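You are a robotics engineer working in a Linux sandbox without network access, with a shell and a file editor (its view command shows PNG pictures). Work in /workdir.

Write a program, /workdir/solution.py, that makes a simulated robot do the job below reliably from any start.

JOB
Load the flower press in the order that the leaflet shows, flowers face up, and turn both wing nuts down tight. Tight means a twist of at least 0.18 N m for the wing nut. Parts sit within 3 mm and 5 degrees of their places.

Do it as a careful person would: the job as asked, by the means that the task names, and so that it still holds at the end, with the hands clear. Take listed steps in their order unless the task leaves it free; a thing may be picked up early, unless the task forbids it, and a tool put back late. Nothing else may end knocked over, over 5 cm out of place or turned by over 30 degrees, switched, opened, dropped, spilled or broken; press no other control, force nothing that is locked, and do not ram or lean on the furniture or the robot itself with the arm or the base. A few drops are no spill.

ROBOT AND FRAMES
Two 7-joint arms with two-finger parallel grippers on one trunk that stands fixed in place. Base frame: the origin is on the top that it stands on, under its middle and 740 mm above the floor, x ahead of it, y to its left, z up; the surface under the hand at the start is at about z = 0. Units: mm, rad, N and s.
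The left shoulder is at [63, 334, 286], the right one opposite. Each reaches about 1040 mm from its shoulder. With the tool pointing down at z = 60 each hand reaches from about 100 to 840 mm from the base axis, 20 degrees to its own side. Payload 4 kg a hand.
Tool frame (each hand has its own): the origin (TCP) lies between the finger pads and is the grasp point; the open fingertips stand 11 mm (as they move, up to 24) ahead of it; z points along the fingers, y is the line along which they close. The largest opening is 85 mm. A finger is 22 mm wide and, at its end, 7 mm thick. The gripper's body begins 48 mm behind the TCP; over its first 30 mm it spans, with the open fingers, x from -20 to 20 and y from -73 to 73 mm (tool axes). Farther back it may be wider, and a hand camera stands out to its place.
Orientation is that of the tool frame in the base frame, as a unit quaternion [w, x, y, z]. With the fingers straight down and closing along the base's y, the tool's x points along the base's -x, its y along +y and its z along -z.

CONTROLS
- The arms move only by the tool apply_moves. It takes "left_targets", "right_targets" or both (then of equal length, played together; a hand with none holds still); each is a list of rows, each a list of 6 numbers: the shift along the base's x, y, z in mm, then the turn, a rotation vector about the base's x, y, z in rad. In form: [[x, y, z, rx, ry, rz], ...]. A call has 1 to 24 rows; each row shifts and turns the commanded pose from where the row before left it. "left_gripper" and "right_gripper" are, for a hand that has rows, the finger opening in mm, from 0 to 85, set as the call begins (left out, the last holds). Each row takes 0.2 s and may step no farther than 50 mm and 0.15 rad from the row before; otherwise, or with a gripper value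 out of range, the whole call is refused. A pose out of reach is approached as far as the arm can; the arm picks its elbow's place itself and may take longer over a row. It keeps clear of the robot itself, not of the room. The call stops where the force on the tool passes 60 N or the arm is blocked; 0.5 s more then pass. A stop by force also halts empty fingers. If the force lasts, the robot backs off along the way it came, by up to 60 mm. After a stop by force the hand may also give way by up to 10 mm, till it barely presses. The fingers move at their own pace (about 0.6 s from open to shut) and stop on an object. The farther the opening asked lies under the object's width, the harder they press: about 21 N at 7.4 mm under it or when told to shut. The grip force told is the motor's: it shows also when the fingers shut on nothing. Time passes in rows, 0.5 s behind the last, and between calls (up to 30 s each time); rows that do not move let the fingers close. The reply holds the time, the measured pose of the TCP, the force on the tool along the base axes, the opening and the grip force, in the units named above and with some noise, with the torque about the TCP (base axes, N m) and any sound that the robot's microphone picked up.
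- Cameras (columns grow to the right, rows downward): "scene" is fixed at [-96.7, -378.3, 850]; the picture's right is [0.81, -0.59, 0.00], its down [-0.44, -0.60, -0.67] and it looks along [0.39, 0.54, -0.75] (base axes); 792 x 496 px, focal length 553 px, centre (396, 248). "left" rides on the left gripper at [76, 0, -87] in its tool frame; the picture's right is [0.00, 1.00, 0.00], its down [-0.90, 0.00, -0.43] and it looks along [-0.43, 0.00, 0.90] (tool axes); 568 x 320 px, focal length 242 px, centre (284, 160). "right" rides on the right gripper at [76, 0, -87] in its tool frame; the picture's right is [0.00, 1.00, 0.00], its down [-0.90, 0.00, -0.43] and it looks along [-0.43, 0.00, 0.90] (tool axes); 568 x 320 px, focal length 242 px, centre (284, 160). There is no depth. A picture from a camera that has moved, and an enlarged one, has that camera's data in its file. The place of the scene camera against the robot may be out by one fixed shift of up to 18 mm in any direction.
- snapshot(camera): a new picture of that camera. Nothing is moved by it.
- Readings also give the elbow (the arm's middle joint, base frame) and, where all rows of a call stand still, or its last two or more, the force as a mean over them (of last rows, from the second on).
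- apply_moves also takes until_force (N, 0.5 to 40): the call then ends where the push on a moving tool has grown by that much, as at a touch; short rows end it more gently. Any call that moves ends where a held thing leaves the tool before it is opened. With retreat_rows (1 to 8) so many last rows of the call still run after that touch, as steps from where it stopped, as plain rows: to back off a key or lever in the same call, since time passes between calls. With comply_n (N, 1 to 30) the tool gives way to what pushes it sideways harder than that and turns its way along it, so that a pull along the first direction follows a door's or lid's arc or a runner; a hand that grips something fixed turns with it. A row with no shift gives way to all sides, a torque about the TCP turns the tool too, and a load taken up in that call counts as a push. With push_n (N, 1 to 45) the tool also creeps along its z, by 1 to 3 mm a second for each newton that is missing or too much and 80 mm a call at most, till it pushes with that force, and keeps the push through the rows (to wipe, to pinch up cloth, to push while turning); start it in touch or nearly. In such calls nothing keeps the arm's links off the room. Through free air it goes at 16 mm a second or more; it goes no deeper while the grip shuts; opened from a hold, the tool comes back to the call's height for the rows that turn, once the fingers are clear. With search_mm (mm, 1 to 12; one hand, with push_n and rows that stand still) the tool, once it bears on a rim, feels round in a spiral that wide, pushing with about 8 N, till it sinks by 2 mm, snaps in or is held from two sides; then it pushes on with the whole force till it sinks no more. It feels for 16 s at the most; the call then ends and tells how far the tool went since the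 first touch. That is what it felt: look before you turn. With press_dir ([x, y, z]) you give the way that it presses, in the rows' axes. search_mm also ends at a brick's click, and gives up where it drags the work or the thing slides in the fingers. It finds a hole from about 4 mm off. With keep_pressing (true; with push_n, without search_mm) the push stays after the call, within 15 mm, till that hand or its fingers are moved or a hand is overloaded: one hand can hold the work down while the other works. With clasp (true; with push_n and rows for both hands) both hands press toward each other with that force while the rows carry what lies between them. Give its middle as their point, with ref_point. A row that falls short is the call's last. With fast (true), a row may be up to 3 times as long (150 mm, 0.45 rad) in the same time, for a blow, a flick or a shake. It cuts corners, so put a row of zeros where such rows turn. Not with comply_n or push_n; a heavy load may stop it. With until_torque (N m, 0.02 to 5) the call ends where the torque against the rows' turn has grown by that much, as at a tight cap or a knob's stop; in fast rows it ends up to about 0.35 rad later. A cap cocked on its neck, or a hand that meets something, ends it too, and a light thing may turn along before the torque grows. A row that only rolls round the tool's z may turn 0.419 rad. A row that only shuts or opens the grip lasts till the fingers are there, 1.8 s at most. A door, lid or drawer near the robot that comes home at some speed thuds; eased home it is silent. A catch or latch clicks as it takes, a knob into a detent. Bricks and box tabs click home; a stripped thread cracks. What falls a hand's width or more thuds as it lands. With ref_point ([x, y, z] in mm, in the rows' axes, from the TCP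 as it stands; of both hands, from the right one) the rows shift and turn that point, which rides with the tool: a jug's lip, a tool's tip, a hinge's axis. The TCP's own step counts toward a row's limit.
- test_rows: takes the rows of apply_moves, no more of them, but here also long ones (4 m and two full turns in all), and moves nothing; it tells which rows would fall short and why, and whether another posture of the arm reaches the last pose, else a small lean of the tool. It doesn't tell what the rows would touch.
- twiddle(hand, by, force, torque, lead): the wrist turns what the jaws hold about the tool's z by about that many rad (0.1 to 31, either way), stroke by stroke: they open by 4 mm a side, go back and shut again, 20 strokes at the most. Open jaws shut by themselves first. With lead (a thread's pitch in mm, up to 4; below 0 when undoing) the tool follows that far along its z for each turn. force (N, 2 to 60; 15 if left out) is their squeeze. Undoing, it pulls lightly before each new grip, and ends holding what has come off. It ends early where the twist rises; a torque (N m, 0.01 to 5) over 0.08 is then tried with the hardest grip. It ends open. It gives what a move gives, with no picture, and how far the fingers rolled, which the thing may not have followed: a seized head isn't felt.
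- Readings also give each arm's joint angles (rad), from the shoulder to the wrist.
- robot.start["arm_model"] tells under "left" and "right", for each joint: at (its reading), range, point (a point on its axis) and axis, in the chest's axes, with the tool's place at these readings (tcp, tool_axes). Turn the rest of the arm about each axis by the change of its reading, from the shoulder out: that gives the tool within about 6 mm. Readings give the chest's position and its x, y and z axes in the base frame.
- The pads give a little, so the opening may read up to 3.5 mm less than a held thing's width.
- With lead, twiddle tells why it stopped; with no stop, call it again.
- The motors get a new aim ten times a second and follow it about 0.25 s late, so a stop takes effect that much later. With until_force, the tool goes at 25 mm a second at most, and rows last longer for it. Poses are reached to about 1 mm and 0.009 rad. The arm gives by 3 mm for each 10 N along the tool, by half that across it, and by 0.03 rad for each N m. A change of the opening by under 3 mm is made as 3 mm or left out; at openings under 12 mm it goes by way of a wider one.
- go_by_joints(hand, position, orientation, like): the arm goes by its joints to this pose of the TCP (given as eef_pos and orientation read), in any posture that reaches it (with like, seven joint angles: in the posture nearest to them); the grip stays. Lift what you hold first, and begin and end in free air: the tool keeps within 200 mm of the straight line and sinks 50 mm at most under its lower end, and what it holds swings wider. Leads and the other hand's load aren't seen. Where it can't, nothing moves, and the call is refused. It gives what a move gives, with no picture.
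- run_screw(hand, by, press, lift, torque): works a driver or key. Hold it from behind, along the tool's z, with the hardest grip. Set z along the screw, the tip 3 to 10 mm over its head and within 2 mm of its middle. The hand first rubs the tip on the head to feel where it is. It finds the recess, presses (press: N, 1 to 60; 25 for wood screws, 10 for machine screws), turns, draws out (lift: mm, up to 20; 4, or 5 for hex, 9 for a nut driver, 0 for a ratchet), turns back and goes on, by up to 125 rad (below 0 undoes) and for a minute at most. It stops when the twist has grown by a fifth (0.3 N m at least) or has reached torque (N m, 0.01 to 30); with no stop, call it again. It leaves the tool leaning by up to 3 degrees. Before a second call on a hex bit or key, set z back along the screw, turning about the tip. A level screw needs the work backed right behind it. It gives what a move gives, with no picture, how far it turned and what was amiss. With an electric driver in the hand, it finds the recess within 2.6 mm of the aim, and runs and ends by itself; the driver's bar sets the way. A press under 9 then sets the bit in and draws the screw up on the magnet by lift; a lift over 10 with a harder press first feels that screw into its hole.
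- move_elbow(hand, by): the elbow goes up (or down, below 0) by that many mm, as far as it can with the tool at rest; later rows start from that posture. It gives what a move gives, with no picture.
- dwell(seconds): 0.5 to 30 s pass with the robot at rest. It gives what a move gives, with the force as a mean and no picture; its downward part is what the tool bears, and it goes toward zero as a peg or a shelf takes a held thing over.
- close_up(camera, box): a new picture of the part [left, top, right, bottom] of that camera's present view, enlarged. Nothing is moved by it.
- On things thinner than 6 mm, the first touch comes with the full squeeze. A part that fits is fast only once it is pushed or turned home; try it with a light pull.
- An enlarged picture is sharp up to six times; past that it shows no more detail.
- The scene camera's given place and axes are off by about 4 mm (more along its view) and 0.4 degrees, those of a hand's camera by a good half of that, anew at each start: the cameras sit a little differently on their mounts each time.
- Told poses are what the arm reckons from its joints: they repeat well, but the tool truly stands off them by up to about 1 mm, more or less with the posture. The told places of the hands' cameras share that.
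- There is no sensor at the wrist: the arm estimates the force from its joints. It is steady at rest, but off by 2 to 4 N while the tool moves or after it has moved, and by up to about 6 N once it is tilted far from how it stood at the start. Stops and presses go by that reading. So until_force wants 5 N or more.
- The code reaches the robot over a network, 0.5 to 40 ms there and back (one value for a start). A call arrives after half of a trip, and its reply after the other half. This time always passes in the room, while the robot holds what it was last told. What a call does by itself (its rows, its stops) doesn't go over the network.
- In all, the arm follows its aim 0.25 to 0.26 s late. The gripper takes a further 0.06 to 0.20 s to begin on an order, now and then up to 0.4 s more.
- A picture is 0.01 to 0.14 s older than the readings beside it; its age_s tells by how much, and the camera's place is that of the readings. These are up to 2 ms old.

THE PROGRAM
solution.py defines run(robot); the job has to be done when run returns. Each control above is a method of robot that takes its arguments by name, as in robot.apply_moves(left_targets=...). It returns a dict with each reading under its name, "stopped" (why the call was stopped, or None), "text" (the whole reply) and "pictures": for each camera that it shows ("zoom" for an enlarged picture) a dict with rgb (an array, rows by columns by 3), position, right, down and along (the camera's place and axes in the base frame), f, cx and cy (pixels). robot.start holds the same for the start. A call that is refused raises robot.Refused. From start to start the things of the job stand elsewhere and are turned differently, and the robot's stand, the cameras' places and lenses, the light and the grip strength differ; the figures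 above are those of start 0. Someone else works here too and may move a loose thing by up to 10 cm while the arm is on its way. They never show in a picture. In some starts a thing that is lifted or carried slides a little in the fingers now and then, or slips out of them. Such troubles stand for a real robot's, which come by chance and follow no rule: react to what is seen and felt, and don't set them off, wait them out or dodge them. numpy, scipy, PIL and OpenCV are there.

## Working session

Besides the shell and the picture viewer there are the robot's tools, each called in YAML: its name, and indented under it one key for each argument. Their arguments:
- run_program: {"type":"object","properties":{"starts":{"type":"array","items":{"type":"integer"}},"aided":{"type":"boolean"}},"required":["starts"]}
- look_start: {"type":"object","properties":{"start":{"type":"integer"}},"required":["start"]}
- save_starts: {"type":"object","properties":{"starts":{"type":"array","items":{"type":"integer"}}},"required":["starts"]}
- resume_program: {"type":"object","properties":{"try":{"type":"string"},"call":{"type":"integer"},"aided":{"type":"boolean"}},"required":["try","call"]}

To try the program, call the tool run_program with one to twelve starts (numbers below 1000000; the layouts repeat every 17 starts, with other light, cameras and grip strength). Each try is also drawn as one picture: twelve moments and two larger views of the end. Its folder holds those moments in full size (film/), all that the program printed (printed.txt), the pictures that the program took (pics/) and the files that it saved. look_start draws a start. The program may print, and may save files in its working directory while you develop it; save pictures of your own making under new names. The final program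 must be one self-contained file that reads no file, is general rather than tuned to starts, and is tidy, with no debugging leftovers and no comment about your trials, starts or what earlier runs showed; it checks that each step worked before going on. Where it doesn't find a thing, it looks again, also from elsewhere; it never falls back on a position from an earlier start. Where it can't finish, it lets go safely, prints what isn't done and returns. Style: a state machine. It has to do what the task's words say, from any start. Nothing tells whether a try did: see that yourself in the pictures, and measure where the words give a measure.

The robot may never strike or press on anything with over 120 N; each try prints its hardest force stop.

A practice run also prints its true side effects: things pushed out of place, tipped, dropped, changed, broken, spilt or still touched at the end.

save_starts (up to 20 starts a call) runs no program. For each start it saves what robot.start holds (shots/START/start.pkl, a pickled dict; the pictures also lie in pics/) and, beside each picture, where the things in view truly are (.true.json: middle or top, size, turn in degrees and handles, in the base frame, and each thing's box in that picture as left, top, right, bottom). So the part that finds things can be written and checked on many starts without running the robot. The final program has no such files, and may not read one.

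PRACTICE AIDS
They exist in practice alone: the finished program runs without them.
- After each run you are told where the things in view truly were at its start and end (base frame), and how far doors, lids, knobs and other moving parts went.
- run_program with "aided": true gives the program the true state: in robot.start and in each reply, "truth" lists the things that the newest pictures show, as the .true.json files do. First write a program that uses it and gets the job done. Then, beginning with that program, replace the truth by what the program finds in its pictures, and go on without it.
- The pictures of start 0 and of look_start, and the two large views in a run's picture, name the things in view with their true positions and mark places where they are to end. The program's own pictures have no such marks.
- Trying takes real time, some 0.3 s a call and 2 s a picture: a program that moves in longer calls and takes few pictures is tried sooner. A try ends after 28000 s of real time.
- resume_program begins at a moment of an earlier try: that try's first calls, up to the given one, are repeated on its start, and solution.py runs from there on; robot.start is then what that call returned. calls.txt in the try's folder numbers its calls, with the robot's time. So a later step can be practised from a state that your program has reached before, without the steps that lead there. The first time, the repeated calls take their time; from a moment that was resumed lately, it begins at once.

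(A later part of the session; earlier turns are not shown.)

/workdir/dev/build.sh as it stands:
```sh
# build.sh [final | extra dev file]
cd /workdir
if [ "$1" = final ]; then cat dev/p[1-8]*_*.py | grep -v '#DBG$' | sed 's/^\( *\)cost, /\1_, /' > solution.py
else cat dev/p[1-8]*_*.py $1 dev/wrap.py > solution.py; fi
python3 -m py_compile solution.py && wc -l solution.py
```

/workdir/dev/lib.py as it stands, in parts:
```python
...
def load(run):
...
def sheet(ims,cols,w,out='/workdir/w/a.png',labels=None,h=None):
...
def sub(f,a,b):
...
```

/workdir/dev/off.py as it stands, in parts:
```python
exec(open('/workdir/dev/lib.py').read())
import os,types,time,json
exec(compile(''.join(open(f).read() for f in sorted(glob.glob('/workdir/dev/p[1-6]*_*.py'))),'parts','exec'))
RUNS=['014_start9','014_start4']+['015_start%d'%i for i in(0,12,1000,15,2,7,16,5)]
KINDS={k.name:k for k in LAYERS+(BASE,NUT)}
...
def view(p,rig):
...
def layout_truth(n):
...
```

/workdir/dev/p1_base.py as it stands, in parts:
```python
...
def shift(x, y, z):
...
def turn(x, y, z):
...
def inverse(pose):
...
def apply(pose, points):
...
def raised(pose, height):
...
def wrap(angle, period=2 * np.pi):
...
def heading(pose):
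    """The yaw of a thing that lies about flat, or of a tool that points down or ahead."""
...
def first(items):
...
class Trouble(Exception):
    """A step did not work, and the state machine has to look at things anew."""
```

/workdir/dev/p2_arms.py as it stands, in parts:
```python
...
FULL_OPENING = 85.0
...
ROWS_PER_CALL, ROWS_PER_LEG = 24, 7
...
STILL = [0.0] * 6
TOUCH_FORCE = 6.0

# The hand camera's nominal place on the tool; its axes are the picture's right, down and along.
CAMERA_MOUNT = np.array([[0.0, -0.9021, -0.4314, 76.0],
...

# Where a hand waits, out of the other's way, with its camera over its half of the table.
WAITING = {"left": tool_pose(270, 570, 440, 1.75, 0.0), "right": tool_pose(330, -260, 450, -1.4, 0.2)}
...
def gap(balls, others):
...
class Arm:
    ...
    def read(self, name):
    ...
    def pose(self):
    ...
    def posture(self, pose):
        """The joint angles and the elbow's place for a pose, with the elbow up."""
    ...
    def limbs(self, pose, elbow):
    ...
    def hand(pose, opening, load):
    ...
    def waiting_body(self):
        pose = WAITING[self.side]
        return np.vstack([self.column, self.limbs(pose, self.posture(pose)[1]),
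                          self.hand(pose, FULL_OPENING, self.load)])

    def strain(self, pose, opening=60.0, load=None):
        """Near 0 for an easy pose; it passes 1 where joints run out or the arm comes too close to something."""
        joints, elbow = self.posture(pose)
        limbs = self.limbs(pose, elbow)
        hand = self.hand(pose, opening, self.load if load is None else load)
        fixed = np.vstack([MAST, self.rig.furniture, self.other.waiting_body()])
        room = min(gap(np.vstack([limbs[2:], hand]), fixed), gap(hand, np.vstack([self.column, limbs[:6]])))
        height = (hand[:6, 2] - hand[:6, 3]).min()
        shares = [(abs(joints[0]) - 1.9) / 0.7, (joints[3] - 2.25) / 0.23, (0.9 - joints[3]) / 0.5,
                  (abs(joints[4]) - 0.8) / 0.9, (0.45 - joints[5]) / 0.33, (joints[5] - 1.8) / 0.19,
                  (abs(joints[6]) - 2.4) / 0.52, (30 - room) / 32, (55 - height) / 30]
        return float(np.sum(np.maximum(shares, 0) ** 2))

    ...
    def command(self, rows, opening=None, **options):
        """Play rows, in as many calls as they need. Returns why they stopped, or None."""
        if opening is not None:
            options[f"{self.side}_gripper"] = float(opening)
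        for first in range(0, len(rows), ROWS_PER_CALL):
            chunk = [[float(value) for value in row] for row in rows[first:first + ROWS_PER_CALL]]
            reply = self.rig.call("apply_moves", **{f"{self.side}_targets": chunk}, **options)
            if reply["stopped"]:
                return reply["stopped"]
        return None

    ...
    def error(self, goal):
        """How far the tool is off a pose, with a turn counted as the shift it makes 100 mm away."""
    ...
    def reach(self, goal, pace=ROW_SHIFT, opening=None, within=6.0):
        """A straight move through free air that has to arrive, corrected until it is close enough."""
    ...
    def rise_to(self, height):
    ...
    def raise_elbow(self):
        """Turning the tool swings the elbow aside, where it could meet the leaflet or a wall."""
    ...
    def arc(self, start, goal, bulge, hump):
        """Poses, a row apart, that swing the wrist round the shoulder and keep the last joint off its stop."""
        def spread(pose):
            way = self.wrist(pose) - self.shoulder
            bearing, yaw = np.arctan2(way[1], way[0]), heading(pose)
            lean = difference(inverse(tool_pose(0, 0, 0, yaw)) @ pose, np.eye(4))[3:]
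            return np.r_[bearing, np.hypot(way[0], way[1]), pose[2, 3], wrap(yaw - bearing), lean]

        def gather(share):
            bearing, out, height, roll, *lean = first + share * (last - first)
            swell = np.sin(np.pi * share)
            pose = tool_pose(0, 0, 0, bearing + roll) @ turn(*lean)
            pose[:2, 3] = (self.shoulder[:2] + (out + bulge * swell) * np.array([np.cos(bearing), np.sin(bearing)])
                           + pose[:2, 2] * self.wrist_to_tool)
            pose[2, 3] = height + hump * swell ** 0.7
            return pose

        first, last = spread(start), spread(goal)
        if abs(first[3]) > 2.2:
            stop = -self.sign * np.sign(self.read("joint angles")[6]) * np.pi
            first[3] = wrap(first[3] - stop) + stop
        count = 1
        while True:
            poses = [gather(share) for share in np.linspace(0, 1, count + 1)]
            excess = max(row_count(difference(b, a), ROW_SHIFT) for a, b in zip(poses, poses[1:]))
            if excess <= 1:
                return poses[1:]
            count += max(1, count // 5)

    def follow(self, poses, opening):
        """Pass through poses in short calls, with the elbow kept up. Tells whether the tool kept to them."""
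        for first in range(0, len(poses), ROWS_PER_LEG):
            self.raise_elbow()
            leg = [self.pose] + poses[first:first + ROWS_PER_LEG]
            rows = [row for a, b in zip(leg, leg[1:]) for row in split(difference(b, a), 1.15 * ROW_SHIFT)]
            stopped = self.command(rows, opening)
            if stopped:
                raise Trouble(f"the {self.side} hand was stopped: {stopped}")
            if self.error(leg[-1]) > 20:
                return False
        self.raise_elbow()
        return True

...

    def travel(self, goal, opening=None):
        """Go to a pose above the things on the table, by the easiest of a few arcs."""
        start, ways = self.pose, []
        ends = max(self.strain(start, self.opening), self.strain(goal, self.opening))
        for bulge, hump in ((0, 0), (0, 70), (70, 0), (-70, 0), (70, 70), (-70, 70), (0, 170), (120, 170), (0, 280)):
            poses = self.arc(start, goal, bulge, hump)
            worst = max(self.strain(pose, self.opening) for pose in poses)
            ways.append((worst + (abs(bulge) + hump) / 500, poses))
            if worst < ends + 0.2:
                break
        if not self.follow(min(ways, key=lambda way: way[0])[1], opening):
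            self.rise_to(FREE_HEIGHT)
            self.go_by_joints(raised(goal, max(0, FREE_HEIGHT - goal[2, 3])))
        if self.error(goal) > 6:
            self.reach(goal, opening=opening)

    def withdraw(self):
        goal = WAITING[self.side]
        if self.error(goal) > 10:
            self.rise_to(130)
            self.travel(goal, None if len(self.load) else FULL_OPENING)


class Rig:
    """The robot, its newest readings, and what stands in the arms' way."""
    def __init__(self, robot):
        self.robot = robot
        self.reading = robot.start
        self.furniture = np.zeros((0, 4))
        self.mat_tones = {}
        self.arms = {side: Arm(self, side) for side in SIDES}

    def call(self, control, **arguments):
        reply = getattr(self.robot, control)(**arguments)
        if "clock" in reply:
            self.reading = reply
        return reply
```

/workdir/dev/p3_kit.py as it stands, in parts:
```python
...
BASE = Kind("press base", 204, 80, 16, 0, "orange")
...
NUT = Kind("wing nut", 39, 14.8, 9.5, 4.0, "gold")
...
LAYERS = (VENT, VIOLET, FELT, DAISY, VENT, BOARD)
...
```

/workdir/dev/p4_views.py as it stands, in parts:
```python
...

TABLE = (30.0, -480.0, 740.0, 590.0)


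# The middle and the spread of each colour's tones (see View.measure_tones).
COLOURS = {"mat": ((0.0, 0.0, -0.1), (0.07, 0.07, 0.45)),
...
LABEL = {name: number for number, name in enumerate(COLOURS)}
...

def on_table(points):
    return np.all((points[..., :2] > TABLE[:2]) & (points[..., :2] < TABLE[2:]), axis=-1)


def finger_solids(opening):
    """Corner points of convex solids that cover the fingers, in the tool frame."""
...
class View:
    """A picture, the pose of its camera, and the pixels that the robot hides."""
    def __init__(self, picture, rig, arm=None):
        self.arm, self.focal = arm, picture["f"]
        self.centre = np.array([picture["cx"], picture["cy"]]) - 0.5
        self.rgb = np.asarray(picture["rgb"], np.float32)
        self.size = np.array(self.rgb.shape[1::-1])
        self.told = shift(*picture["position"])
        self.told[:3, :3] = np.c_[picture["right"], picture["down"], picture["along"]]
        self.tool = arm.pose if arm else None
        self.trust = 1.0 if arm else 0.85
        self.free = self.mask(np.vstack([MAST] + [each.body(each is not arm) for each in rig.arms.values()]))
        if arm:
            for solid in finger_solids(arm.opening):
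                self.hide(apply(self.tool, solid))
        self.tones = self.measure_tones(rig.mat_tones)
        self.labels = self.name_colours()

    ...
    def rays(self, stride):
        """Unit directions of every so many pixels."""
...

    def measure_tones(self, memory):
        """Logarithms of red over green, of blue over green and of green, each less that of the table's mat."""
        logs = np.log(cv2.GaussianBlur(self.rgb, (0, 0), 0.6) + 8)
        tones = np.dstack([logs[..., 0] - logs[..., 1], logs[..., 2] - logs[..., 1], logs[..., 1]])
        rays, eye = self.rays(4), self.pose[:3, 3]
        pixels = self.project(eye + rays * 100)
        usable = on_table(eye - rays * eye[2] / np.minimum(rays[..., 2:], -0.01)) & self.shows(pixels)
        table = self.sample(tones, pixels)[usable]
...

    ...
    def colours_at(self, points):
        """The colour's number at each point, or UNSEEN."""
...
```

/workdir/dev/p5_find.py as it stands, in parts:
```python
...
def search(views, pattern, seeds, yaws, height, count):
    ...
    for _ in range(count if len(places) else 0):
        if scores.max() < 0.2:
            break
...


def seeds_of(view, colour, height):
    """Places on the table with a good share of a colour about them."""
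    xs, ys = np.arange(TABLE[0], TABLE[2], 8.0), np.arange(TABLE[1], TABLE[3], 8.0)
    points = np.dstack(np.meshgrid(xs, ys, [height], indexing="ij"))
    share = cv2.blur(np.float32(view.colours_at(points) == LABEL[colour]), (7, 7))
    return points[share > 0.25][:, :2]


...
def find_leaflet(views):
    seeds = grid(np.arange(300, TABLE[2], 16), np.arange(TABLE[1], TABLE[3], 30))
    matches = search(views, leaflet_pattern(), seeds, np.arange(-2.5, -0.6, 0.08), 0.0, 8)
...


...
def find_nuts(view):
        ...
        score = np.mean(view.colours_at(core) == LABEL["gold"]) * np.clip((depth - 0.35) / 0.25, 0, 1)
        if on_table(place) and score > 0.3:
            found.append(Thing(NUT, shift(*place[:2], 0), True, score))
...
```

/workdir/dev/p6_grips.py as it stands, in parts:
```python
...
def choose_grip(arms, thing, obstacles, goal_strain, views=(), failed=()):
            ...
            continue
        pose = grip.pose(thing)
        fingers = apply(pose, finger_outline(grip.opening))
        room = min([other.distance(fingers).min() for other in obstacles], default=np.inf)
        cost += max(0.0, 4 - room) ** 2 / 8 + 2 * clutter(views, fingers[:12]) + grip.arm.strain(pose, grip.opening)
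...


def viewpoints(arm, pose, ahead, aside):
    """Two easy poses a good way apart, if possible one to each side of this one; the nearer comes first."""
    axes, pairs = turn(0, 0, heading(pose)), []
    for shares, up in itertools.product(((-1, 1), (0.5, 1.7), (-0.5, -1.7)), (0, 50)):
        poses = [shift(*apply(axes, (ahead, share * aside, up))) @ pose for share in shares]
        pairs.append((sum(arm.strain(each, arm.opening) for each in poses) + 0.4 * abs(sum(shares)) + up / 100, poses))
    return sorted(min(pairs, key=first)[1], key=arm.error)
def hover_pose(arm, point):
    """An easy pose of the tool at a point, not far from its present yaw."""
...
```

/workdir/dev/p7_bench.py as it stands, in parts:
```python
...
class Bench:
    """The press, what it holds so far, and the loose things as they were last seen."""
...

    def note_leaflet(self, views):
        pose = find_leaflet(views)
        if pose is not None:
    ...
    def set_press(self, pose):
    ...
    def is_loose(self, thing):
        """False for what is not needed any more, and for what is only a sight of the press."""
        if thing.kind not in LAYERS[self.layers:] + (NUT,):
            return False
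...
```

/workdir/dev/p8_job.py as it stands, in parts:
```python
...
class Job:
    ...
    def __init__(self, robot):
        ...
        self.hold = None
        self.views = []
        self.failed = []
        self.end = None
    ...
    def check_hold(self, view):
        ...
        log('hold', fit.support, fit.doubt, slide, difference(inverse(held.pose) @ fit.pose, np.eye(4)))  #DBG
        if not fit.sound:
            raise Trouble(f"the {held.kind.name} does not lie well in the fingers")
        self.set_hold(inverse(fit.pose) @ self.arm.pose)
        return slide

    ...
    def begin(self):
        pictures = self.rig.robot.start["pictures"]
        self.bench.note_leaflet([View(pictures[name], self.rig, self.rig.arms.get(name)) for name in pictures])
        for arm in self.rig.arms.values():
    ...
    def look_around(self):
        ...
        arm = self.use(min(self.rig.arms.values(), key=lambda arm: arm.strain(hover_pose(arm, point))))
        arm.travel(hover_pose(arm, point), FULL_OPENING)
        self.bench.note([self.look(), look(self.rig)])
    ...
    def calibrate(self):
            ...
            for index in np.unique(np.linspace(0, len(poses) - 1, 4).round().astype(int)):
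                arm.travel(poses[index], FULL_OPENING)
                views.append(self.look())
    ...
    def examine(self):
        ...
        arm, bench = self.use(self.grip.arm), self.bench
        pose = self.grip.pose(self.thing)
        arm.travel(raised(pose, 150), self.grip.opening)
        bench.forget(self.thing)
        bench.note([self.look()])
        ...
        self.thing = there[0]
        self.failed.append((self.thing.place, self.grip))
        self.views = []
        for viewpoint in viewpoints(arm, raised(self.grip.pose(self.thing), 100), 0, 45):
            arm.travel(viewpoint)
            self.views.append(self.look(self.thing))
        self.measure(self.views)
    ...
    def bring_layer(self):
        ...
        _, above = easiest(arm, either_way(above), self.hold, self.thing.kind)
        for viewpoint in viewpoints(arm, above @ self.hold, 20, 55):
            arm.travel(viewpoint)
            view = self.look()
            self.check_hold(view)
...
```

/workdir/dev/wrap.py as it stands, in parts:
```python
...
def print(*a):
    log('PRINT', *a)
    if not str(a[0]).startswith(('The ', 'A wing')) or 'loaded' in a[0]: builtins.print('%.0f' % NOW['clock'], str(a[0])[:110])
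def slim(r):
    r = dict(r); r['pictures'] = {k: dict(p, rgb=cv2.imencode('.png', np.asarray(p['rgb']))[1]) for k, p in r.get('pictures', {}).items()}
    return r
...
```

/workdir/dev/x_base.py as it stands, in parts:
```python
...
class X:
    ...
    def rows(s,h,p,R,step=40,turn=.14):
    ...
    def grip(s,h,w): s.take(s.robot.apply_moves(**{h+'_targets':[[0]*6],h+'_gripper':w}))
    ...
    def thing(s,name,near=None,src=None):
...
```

```bash
cd /workdir && ls runs | tail -8; ls runs/017_start11; grep -v STATE runs/017_start11/log.txt | head -90 | cut -c1-220
```

```text
015_start2
015_start5
015_start7
016_start11
017_start0
017_start11
017_start14
017_start15
calls.txt
film
film.png
log.txt
pics
printed.txt
rec.pkl
solution.py
  18   27 survey [301.58  -5.22   0.  ] ('vent', [296.0, 264.0], 1.0, True) ('felt', [374.0, 303.0], 1.0, True) ('wing', [163.0, -61.0], 1.0, True) ('vent', [407.0, -273.0], 1.0, True) ('dais', [321.0, -294.0], 1.0, np.T
  35   53 calibrate left 4 0.95 0.09 [299.58 -19.58  -0.08] [ 1.64  0.17 -8.26  1.67  5.01  0.23]
  57   86 calibrate right 4 0.96 0.06 [299.05 -18.98   0.  ] [1.37 0.45 0.65 2.67 1.85 0.05]
  57   86 choose vent card [ 406.62 -273.23   10.  ] True 0.37 right 0 0 0 68
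  64   93 measure vent card 0.84 0.10 [ 405.8  -274.39   13.27] [103.62   0.06] moved [-0.17  1.08  3.27]
  64   93 pick 0.36 0 0 0 68
  67   95 measure vent card 0.84 0.06 [ 405.89 -274.63   13.16] [103.62   0.28] moved [ 0.09 -0.24 -0.11]
  69   97 down 0.11 0.75
  72  100 hold 0.89 0.26 0.55 [-0.13  0.18 -0.18 -0.    0.   -0.  ]
  75  104 hold 0.90 0.23 0.25 [ 0.2  -0.05 -0.1  -0.    0.   -0.  ]
  77  106 hold 0.85 0.25 0.17 [-0.18 -0.01  0.02 -0.   -0.    0.  ]
  77  106 press 0.87 0.15 [299.02 -19.21  -0.15] 114.82
  80  108 hold 0.84 0.25 0.23 [-0.05 -0.03  0.07 -0.   -0.   -0.  ]
  84  111 over [ 0.07  0.19 63.91 -0.41 -0.01  0.02]
  85  112 in 0.71 [ 0.24 -0.48 50.71  0.39 -0.07 -0.11] [-1.6, 0.5, 1.9]
  86  112 hold 0.92 0.16 0.31 [ 0.06  0.01 -0.27  0.   -0.   -0.  ]
  87  114 seat -0.02 -2.96 [-0.8, 0.6, 2.0]
  90  117 inspect 0.95 True [-0.21 -0.47  1.39 -0.01  0.01 -0.  ]
  90  117 PRINT The vent card is in the press.
  90  117 choose violet blotter [218.57 220.97  10.  ] True 0.54 right 0 0 0 68
  96  123 measure violet blotter 0.78 0.12 [215.83 222.04  12.97] [116.33   0.35] moved [-1.41 -0.46  2.97]
  96  123 pick 0.48 0 0 0 68
  99  125 measure violet blotter 0.78 0.06 [215.93 222.01  13.01] [116.27   0.55] moved [ 0.1  -0.03  0.03]
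 101  128 down -0.43 0.60
 104  131 hold 0.89 0.18 0.83 [ 0.85 -0.09 -0.08 -0.    0.01 -0.  ]
 106  133 hold 0.85 0.26 0.33 [-0.32  0.05 -0.15  0.   -0.   -0.  ]
 108  134 hold 0.91 0.21 0.16 [ 0.08  0.07 -0.03 -0.    0.   -0.  ]
 108  134 press 1.00 0.27 [299.29 -19.25  -0.32] 114.85
 111  136 hold 0.86 0.28 0.42 [-0.09 -0.08  0.16  0.   -0.   -0.  ]
 115  140 over [-0.53  0.13 65.03  0.01  0.07 -0.22]
 116  141 in -1.17 [ 0.04  0.62 48.83  0.32 -0.11 -0.22] [0.6, -0.1, 1.5]
 117  141 hold 0.89 0.18 0.42 [-0.06  0.   -0.25  0.   -0.   -0.  ]
 118  142 seat -0.43 -3.70 [-1.6, -0.1, 1.5]
 121  145 inspect 0.95 True [-0.24  0.31  2.51  0.    0.02 -0.  ]
 121  145 PRINT The violet blotter is in the press.
 121  145 choose felt pad [374.34 299.72  10.  ] True 0.57 left 0 0 0 68
 132  158 measure felt pad 0.87 0.09 [373.33 300.89  12.82] [116.85   0.38] moved [-0.55  1.42  2.82]
 132  158 pick 1.09 0 0 0 68
 135  160 measure felt pad 0.85 0.07 [373.48 300.9   12.72] [116.81   0.34] moved [ 0.16  0.01 -0.1 ]
 139  164 down -0.05 0.47
 142  167 hold 0.97 0.23 0.91 [-0.7  -0.07 -0.1  -0.   -0.01  0.  ]
 148  175 hold 0.95 0.21 0.98 [ 1.07  0.15 -0.35 -0.    0.   -0.  ]
 150  177 hold 0.90 0.19 0.19 [ 0.01 -0.07 -0.12 -0.    0.    0.  ]
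 150  177 press 0.93 0.14 [299.68 -19.74   0.01] 115.52
 153  179 hold 0.96 0.18 0.37 [-0.07 -0.02  0.21 -0.    0.   -0.  ]
 157  182 over [-0.69 -0.16 63.36  0.34 -0.45  0.13]
 158  183 in 0.05 [-0.33 -0.09 50.05 -0.41 -0.17 -0.67] [0.5, -0.6, 0.9]
 159  183 hold 0.95 0.20 0.86 [-0.81  0.04 -0.18 -0.   -0.    0.  ]
 160  185 seat -0.63 -3.01 [0.4, 1.1, 0.8]
 163  187 inspect 0.87 True [-0.42 -0.72  1.05 -0.   -0.01  0.  ]
 163  187 PRINT The felt pad is in the press.
 163  187 choose daisy blotter [ 322. -298.   10.] True 1.12 right 0 0 0.20 68
 181  210 measure daisy blotter 0.86 0.11 [ 320.52 -295.72   13.22] [103.65   0.09] moved [-2.42  1.35  3.22]
 181  210 pick 1.28 0 0 0.20 68
 184  212 measure daisy blotter 0.87 0.10 [ 320.62 -295.72   13.14] [103.65   0.03] moved [ 0.1   0.   -0.09]
 186  214 down -0.44 0.75
 189  218 hold 0.93 0.17 0.68 [ 0.29  0.1  -0.62  0.   -0.   -0.  ]
 192  221 hold 0.95 0.17 0.37 [-0.06 -0.09  0.24  0.    0.    0.  ]
 194  223 hold 0.94 0.18 0.35 [ 0.07  0.05 -0.19  0.   -0.   -0.  ]
 194  223 press 1.00 0.15 [299.3  -19.35   0.18] 114.80
 197  225 hold 0.93 0.16 0.38 [-0.   -0.07  0.26  0.    0.    0.  ]
 198  226 over [-0.2   0.27 64.04  0.12 -0.06 -0.15]
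 199  228 in 1.04 [ 0.18 -1.32 51.05  0.11 -0.07 -0.02] [-2.0, -0.6, 1.5]
 200  228 hold 0.99 0.15 0.43 [-0.16  0.05 -0.35 -0.   -0.   -0.  ]
 201  229 seat -0.18 -2.76 [-1.7, 0.7, 2.5]
 204  232 inspect 0.91 True [-0.03 -0.65  0.99  0.01  0.   -0.  ]
 204  232 PRINT The daisy blotter is in the press.
 204  232 choose vent card [294.05 261.1   10.  ] True 0.46 right 0 0 0 68
 211  237 measure vent card 0.84 0.08 [294.26 261.12  13.2 ] [116.29   0.24] moved [ 0.01 -0.19  3.2 ]
 211  237 pick 0.46 0 0 0 68
 214  240 measure vent card 0.84 0.06 [294.48 261.34  13.4 ] [116.31   0.18] moved [0.22 0.22 0.2 ]
 216  242 down -0.13 0.63
 219  245 hold 0.95 0.23 1.49 [ 0.37 -0.37 -0.73 -0.    0.01 -0.  ]
 221  247 hold 0.87 0.24 0.15 [-0.1   0.03 -0.07 -0.    0.   -0.  ]
 223  248 hold 0.90 0.22 0.17 [ 0.11  0.02  0.02 -0.    0.    0.  ]
 223  248 press 0.00 0.33 [299.25 -19.04  -0.18] 114.64
 223  248 PRINT Setback: the press is not where it was
 237  267 survey [292.  -26.5   0. ] ('vent', [296.0, 264.0], 1.0, True) ('wing', [158.0, -58.0], 1.0, True) ('top ', [493.0, -254.0], 1.0, np.True_) ('wing', [180.0, 124.0], 0.89, True) ('vent', [382.0, 542.0], 0.7, Tru
 237  267 choose vent card [295.87 264.16  10.  ] True 0.46 right 0 0 0 68
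 246  279 measure vent card 0.84 0.08 [294.47 261.63  13.27] [116.39   0.15] moved [0.01 0.91 3.27]
 246  279 pick 0.46 0 0 0 68
 249  281 measure vent card 0.82 0.07 [294.53 261.47  13.12] [116.42   0.21] moved [ 0.06 -0.16 -0.15]
 252  284 down -0.65 1.17
 255  287 hold 0.85 0.23 1.07 [ 0.08  0.27 -0.69 -0.    0.   -0.  ]
 257  289 hold 0.85 0.23 0.25 [ 0.03  0.01 -0.08 -0.    0.    0.  ]
 259  291 hold 0.94 0.22 0.28 [ 0.08  0.04  0.15 -0.   -0.   -0.  ]
 259  291 press 0.21 1.47 [288.28 -24.18  -0.02] 114.18
 259  291 PRINT Setback: the press is not where it was
 271  309 survey [292.  -26.5   0. ] ('vent', [295.0, 264.0], 1.0, True) ('wing', [158.0, -58.0], 1.0, True) ('top ', [492.0, -256.0], 1.0, np.True_) ('wing', [180.0, 130.0], 0.92, True) ('vent', [313.0, 525.0], 0.57, Tr
 271  309 choose vent card [295.2  264.15  10.  ] True 0.46 right 0 0 0 68
```

```bash
cd /workdir && python3 -c "
exec(open('dev/lib.py').read())
ims=[cv2.imread(f'shots/{n}/pics/000_scene.png')[:,:,::-1] for n in (11,0,14,15)]
sheet(ims,2,792,h=496)"
```

```text
(no output)
```

View /workdir/w/a.png

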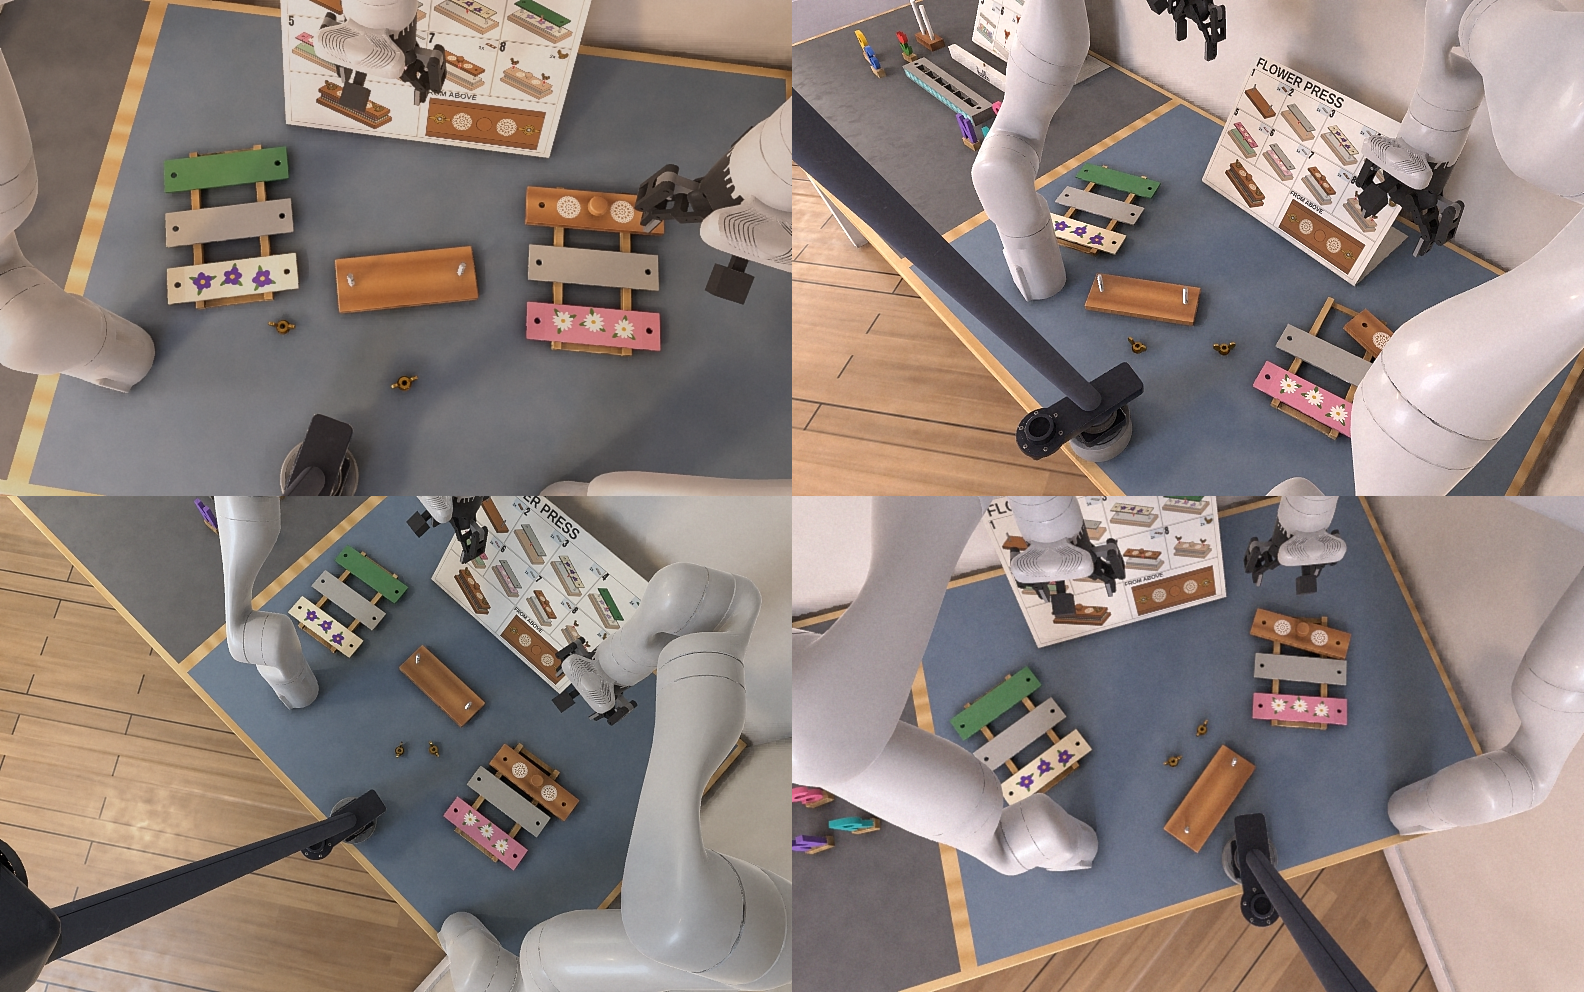

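```bash
cd /workdir && cat > /tmp/w1.py <<'E'
exec(open('/workdir/dev/off.py').read())
for n in range(17):
    st=pickle.load(open(f'/workdir/shots/{n}/start.pkl','rb')); rig=Rig(types.SimpleNamespace(start=st))
    V=[View(st['pictures'][c],rig,rig.arms.get(c)) for c in st['pictures']]
    xs,ys=np.arange(0,1100,4.),np.arange(-800,900,4.)
    P=np.dstack(np.meshgrid(xs,ys,[0.],indexing='ij'))
    L=np.array([v.colours_at(P) for v in V]); mat=np.uint8((L==0).any(0))
    mat=cv2.morphologyEx(mat,cv2.MORPH_OPEN,np.ones((5,5)))
    k,lab,stats,_=cv2.connectedComponentsWithStats(mat); big=1+stats[1:,4].argmax(); Q=P[lab==big]
    T=layout_truth(n); C=np.array([t['centre'] for t in T if t['name'] in KINDS])
    r=Q[:,:2]@(0.196,-0.981); f=Q[:,:2]@(0.981,0.196)
    rect=cv2.minAreaRect(np.float32(Q[:,:2]))
    print(n,'mat right %.0f far %.0f left %.0f near %.0f'%(r.max(),f.max(),r.min(),f.min()),'ang %.0f'%rect[2],'parts right %.0f far %.0f left %.0f near %.0f'%((C[:,:2]@(0.196,-0.981)).max(),(C[:,:2]@(0.981,0.196)).max(),(C[:,:2]@(0.196,-0.981)).min(),(C[:,:2]@(0.981,0.196)).min()))
E
python3 /tmp/w1.py
```

```text
0 mat right 515 far 753 left -530 near -22 ang 11 parts right 287 far 429 left -411 near 144
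1 mat right 576 far 739 left -481 near -56 ang 11 parts right 333 far 510 left -320 near 205
2 mat right 511 far 749 left -534 near 13 ang 11 parts right 213 far 529 left -408 near 195
3 mat right 592 far 733 left -463 near -51 ang 11 parts right 400 far 467 left -325 near 110
4 mat right 702 far 752 left -352 near -41 ang 11 parts right 439 far 413 left -214 near 197
5 mat right 519 far 751 left -526 near -46 ang 11 parts right 305 far 491 left -410 near 189
6 mat right 585 far 739 left -464 near -53 ang 11 parts right 303 far 492 left -318 near 127
7 mat right 581 far 735 left -469 near -34 ang 11 parts right 308 far 495 left -332 near 198
8 mat right 696 far 747 left -351 near -60 ang 11 parts right 421 far 448 left -234 near 206
9 mat right 579 far 743 left -476 near 14 ang 11 parts right 351 far 476 left -331 near 150
10 mat right 515 far 757 left -528 near -34 ang 11 parts right 231 far 447 left -402 near 140
11 mat right 659 far 718 left -392 near -21 ang 12 parts right 353 far 432 left -222 near 140
12 mat right 506 far 761 left -540 near -26 ang 11 parts right 334 far 530 left -363 near 128
13 mat right 573 far 735 left -466 near -49 ang 12 parts right 366 far 472 left -329 near 117
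14 mat right 509 far 747 left -546 near -36 ang 11 parts right 226 far 449 left -397 near 184
15 mat right 519 far 753 left -534 near -42 ang 11 parts right 253 far 448 left -394 near 133
16 mat right 516 far 743 left -530 near -43 ang 11 parts right 222 far 525 left -381 near 170
```

```bash
cd /workdir && cat > /tmp/e1.py <<'E'
exec(open('/workdir/dev/lib.py').read())
sub('p2','''# Where a hand waits,''','''# The table's mat lies a little turned against the robot. Walls stand along its right and far edges.
MAT_AXES, MAT_SIZE = turn(0, 0, 0.2), np.array([780.0, 1055.0])
MAT_CORNER = (-40.0, -505.0)

# Where a hand waits,''')
sub('p2','''        return np.vstack([self.column, self.limbs(pose, self.posture(pose)[1]),
                          self.hand(pose, FULL_OPENING, self.load)])''','''        return np.vstack([self.column, self.limbs(pose, self.posture(pose)[1]),
                          self.hand(pose, FULL_OPENING, self.load)]) + (0, 0, 0, 15)''')
sub('p2','''        room = min(gap(np.vstack([limbs[2:], hand]), fixed), gap(hand, np.vstack([self.column, limbs[:6]])))
''','''        moving = np.vstack([limbs[2:], hand])
        room = min(gap(moving, fixed), gap(hand, np.vstack([self.column, limbs[:6]])),
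                   np.min(self.rig.margins(moving[:, :3])[:, 1:3] - moving[:, 3:]))
''')
sub('p2','''        self.furniture = np.zeros((0, 4))
''','''        self.furniture = np.zeros((0, 4))
        self.mat_corner = np.array(MAT_CORNER)
''')
sub('p2','''    def call(self, control''','''    def margins(self, points):
        """How far points lie inside the mat's near, right, far and left edges."""
        inside = apply(inverse(MAT_AXES), points)[..., :2] - self.mat_corner
        return np.concatenate([inside, MAT_SIZE - inside], axis=-1)

    def on_mat(self, points):
        return self.margins(points).min(axis=-1) > 15

    def call(self, control''')
sub('p2','''        for first in range(0, len(rows), ROWS_PER_CALL):
            chunk = [[float(value) for value in row] for row in rows[first:first + ROWS_PER_CALL]]''','''        for index in range(0, len(rows), ROWS_PER_CALL):
            chunk = [[float(value) for value in row] for row in rows[index:index + ROWS_PER_CALL]]''')
sub('p2','''*lean = first + share * (last - first)''','''*lean = source + share * (target - source)''')
sub('p2','''        first, last = spread(start), spread(goal)
        if abs(first[3]) > 2.2:''','''        source, target = spread(start), spread(goal)
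        if abs(source[3]) > 2.2:''')
sub('p2','''            first[3] = wrap(first[3] - stop) + stop''','''            source[3] = wrap(source[3] - stop) + stop''')
sub('p2','''        for first in range(0, len(poses), ROWS_PER_LEG):
            self.raise_elbow()
            leg = [self.pose] + poses[first:first + ROWS_PER_LEG]''','''        for index in range(0, len(poses), ROWS_PER_LEG):
            self.raise_elbow()
            leg = [self.pose] + poses[index:index + ROWS_PER_LEG]''')
sub('p2','''            if self.error(leg[-1]) > 20:''','''            if self.error(leg[-1]) > 60:''')
sub('p2','''    def travel(self, goal, opening=None):
        """Go to a pose above the things on the table, by the easiest of a few arcs."""''','''    def travel(self, goal, opening=None, within=6.0):
        """Go to a pose above the things on the table, by the easiest of a few arcs."""''')
sub('p2','''min(ways, key=lambda way: way[0])[1], opening)''','''min(ways, key=first)[1], opening)''')
sub('p2','''        if self.error(goal) > 6:
            self.reach(goal, opening=opening)''','''        if self.error(goal) > within:
            self.reach(goal, opening=opening, within=within)''')
sub('p2','''TOUCH_FORCE = 6.0
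''','''TOUCH_FORCE = 6.0
ROUGHLY = 45.0
''')
sub('p2','''            self.travel(goal, None if len(self.load) else FULL_OPENING)''','''            self.travel(goal, None if len(self.load) else FULL_OPENING, ROUGHLY)''')
sub('p2','''        if self.error(goal) > 10:
            self.rise_to(130)''','''        if self.error(goal) > ROUGHLY:
            self.rise_to(130)''')
sub('p4','''TABLE = (30.0, -480.0, 740.0, 590.0)


''','')
sub('p4','''def on_table(points):
    return np.all((points[..., :2] > TABLE[:2]) & (points[..., :2] < TABLE[2:]), axis=-1)


''','')
sub('p4','self.arm, self.focal = arm, picture["f"]','self.rig, self.arm, self.focal = rig, arm, picture["f"]')
sub('p4','''        self.tones = self.measure_tones(rig.mat_tones)''','''        self.tones = self.measure_tones()''')
sub('p4','def measure_tones(self, memory):','def measure_tones(self):')
sub('p4','''        rays, eye = self.rays(4), self.pose[:3, 3]
''','''        rays, eye, memory = self.rays(4), self.pose[:3, 3], self.rig.mat_tones
''')
sub('p4','usable = on_table(','usable = self.rig.on_mat(')
sub('p5','''def seeds_of(view, colour, height):
    """Places on the table with a good share of a colour about them."""
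    xs, ys = np.arange(TABLE[0], TABLE[2], 8.0), np.arange(TABLE[1], TABLE[3], 8.0)
    points = np.dstack(np.meshgrid(xs, ys, [height], indexing="ij"))
    share = cv2.blur(np.float32(view.colours_at(points) == LABEL[colour]), (7, 7))
    return points[share > 0.25][:, :2]
''','''def table_points(height):
    """A raster, along the mat's axes, of all places where the mat can lie."""
    return apply(MAT_AXES, np.dstack(np.meshgrid(np.arange(0, 760, 8), np.arange(-760, 600, 8), [height])))


def seeds_of(view, colour, height):
    """Places on the mat with a good share of a colour about them."""
    points = table_points(height)
    share = cv2.blur(np.float32(view.colours_at(points) == LABEL[colour]), (7, 7))
    return points[(share > 0.25) & view.rig.on_mat(points)][:, :2]


def find_mat_edge(views):
    """Where the mat's right edge lies across the table; in doubt, nearer to the robot."""
    points = table_points(0)
    bare = np.any([view.colours_at(points) == LABEL["mat"] for view in views], axis=0)
    count, patches = cv2.connectedComponents(cv2.morphologyEx(np.uint8(bare), cv2.MORPH_OPEN, np.ones((3, 3))))
    if count < 2:
        return 0.0
    across = points[patches == 1 + np.bincount(patches.ravel())[1:].argmax()] @ MAT_AXES[:3, 1]
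    return max(across.min(), across.max() - MAT_SIZE[1])
''')
sub('p5','np.arange(300, TABLE[2], 16), np.arange(TABLE[1], TABLE[3], 30))','np.arange(300, 740, 16), np.arange(-480, 590, 30))')
sub('p5','if on_table(place) and score','if score')
sub('p7','''    def note_leaflet(self, views):
''','''    def note_room(self, views):
        """Find the walls and the leaflet, which the arms have to keep off."""
        self.rig.mat_corner[1] = min(self.rig.mat_corner[1], find_mat_edge(views))
''')
sub('p7','''        if thing.kind not in LAYERS[self.layers:] + (NUT,):''','''        if thing.kind not in LAYERS[self.layers:] + (NUT,) or not self.rig.on_mat(thing.place):''')
sub('p7','"""False for what is not needed any more, and for what is only a sight of the press."""','"""False for what is not needed any more, lies off the mat, or is only a sight of the press."""')
s=open('/workdir/dev/p8_job.py').read().replace('note_leaflet','note_room'); open('/workdir/dev/p8_job.py','w').write(s)
sub('p6','''    for shares, up in itertools.product(((-1, 1), (0.5, 1.7), (-0.5, -1.7)), (0, 50)):
        poses = [shift(*apply(axes, (ahead, share * aside, up))) @ pose for share in shares]
        pairs.append((sum(arm.strain(each, arm.opening) for each in poses) + 0.4 * abs(sum(shares)) + up / 100, poses))''','''    for sides, up in itertools.product(((-aside, aside), (aside - 10, aside + 45), (10 - aside, -45 - aside)), (0, 50)):
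        poses = [shift(*apply(axes, (ahead, side, up))) @ pose for side in sides]
        pairs.append((sum(arm.strain(each, arm.opening) for each in poses) + 0.8 * bool(sum(sides)) + up / 100, poses))''')
sub('p6','''        pose = grip.pose(thing)
        fingers =''','''        pose = grip.pose(thing)
        cost += 0.1 * abs(wrap(heading(pose) - heading(grip.arm.pose)))
        fingers =''')
sub('p8','''        arm.travel(hover_pose(arm, point), FULL_OPENING)''','''        arm.travel(hover_pose(arm, point), FULL_OPENING, ROUGHLY)''')
sub('p8','''                arm.travel(poses[index], FULL_OPENING)''','''                arm.travel(poses[index], FULL_OPENING, ROUGHLY)''')
sub('p8','''        pose = self.grip.pose(self.thing)
        arm.travel(raised(pose, 150), self.grip.opening)
''','''        self.failed.append((self.thing.place, self.grip))
        arm.travel(raised(self.grip.pose(self.thing), 150), self.grip.opening, ROUGHLY)
''')
sub('p8','''        self.failed.append((self.thing.place, self.grip))
        self.views = []
''','''        self.views = []
''')
sub('p8','''            arm.travel(viewpoint)
            self.views.append''','''            arm.travel(viewpoint, within=ROUGHLY)
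            self.views.append''')
sub('p8','''        for viewpoint in viewpoints(arm, above @ self.hold, 20, 55):
            arm.travel(viewpoint)
''','''        camera_ahead = abs((self.hold @ arm.mount)[0, 3])
        for viewpoint in viewpoints(arm, above @ self.hold, BASE.length / 2 - camera_ahead, 110):
            arm.travel(viewpoint, within=ROUGHLY)
''')
sub('p8','''        if not fit.sound:
            raise Trouble("the press is not where it was")
        bench.set_press(fit.pose)
        return self.thread_layer''','''        if not fit.sound or fit.doubt > 0.4:
            raise Trouble("the press is not where it was")
        bench.set_press(fit.pose)
        return self.thread_layer''')
s=open('/workdir/dev/wrap.py').read()
s=s.replace("""    if not str(a[0]).startswith(('The ', 'A wing')) or 'loaded' in a[0]: builtins.print('%.0f' % NOW['clock'], str(a[0])[:110])""","""    if not str(a[0]).startswith(('The ', 'A wing')) or 'loaded' in a[0]:
        NOW['p'] = NOW.get('p', 0) + 1
        if NOW['p'] < 5 or not a[0].startswith('Setback'): builtins.print('%.0f' % NOW['clock'], str(a[0])[:90])""")
open('/workdir/dev/wrap.py','w').write(s)
E
python3 /tmp/e1.py && sed -i "s/p\[1-6\]\*_\*/p[1-8]*_*/" dev/off.py && cat >> dev/off.py <<'E'
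def log(*a): pass
E
cat > /tmp/w1.py <<'E'
exec(open('/workdir/dev/off.py').read())
for n in range(17):
    st=pickle.load(open(f'/workdir/shots/{n}/start.pkl','rb')); rig=Rig(types.SimpleNamespace(start=st))
    V=[View(st['pictures'][c],rig,rig.arms.get(c)) for c in st['pictures']]
    b=Bench(rig); b.note_room(V); print(n,rig.mat_corner[1].round(),b.leaflet is not None,[round(a.strain(WAITING[a.side]),2) for a in rig.arms.values()],end='; ')
E
python3 /tmp/w1.py; sh dev/build.sh; python3 dev/fake.py | tail -3
```

```text
0 -512.0 True [0.0, 0.0]; 1 -575.0 True [0.0, 0.0]; 2 -512.0 True [0.0, 0.0]; 3 -591.0 True [0.0, 0.0]; 4 -704.0 True [0.0, 0.0]; 5 -512.0 True [0.0, 0.0]; 6 -584.0 True [0.0, 0.0]; 7 -576.0 True [0.0, 0.0]; 8 -696.0 True [0.0, 0.0]; 9 -576.0 True [0.0, 0.0]; 10 -512.0 True [0.0, 0.0]; 11 -656.0 True [0.0, 0.0]; 12 -505.0 True [0.0, 0.0]; 13 -568.0 True [0.0, 0.0]; 14 -505.0 True [0.0, 0.0]; 15 -512.0 True [0.0, 0.0]; 16 -512.0 True [0.0, 0.0]; 1787 solution.py
   0    0 choose vent card [ 408.6  -274.27   10.  ] True 0.50 right 0 0 0 68
   0    0 measure vent card 0.91 0.41 [ 407.25 -274.11   15.72] [103.56   0.28] moved [-1.35  0.16  5.72]
   0    0 choose wing nut [167.69 121.83   0.  ] True 0.85 right 0 2.75 0 40
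```

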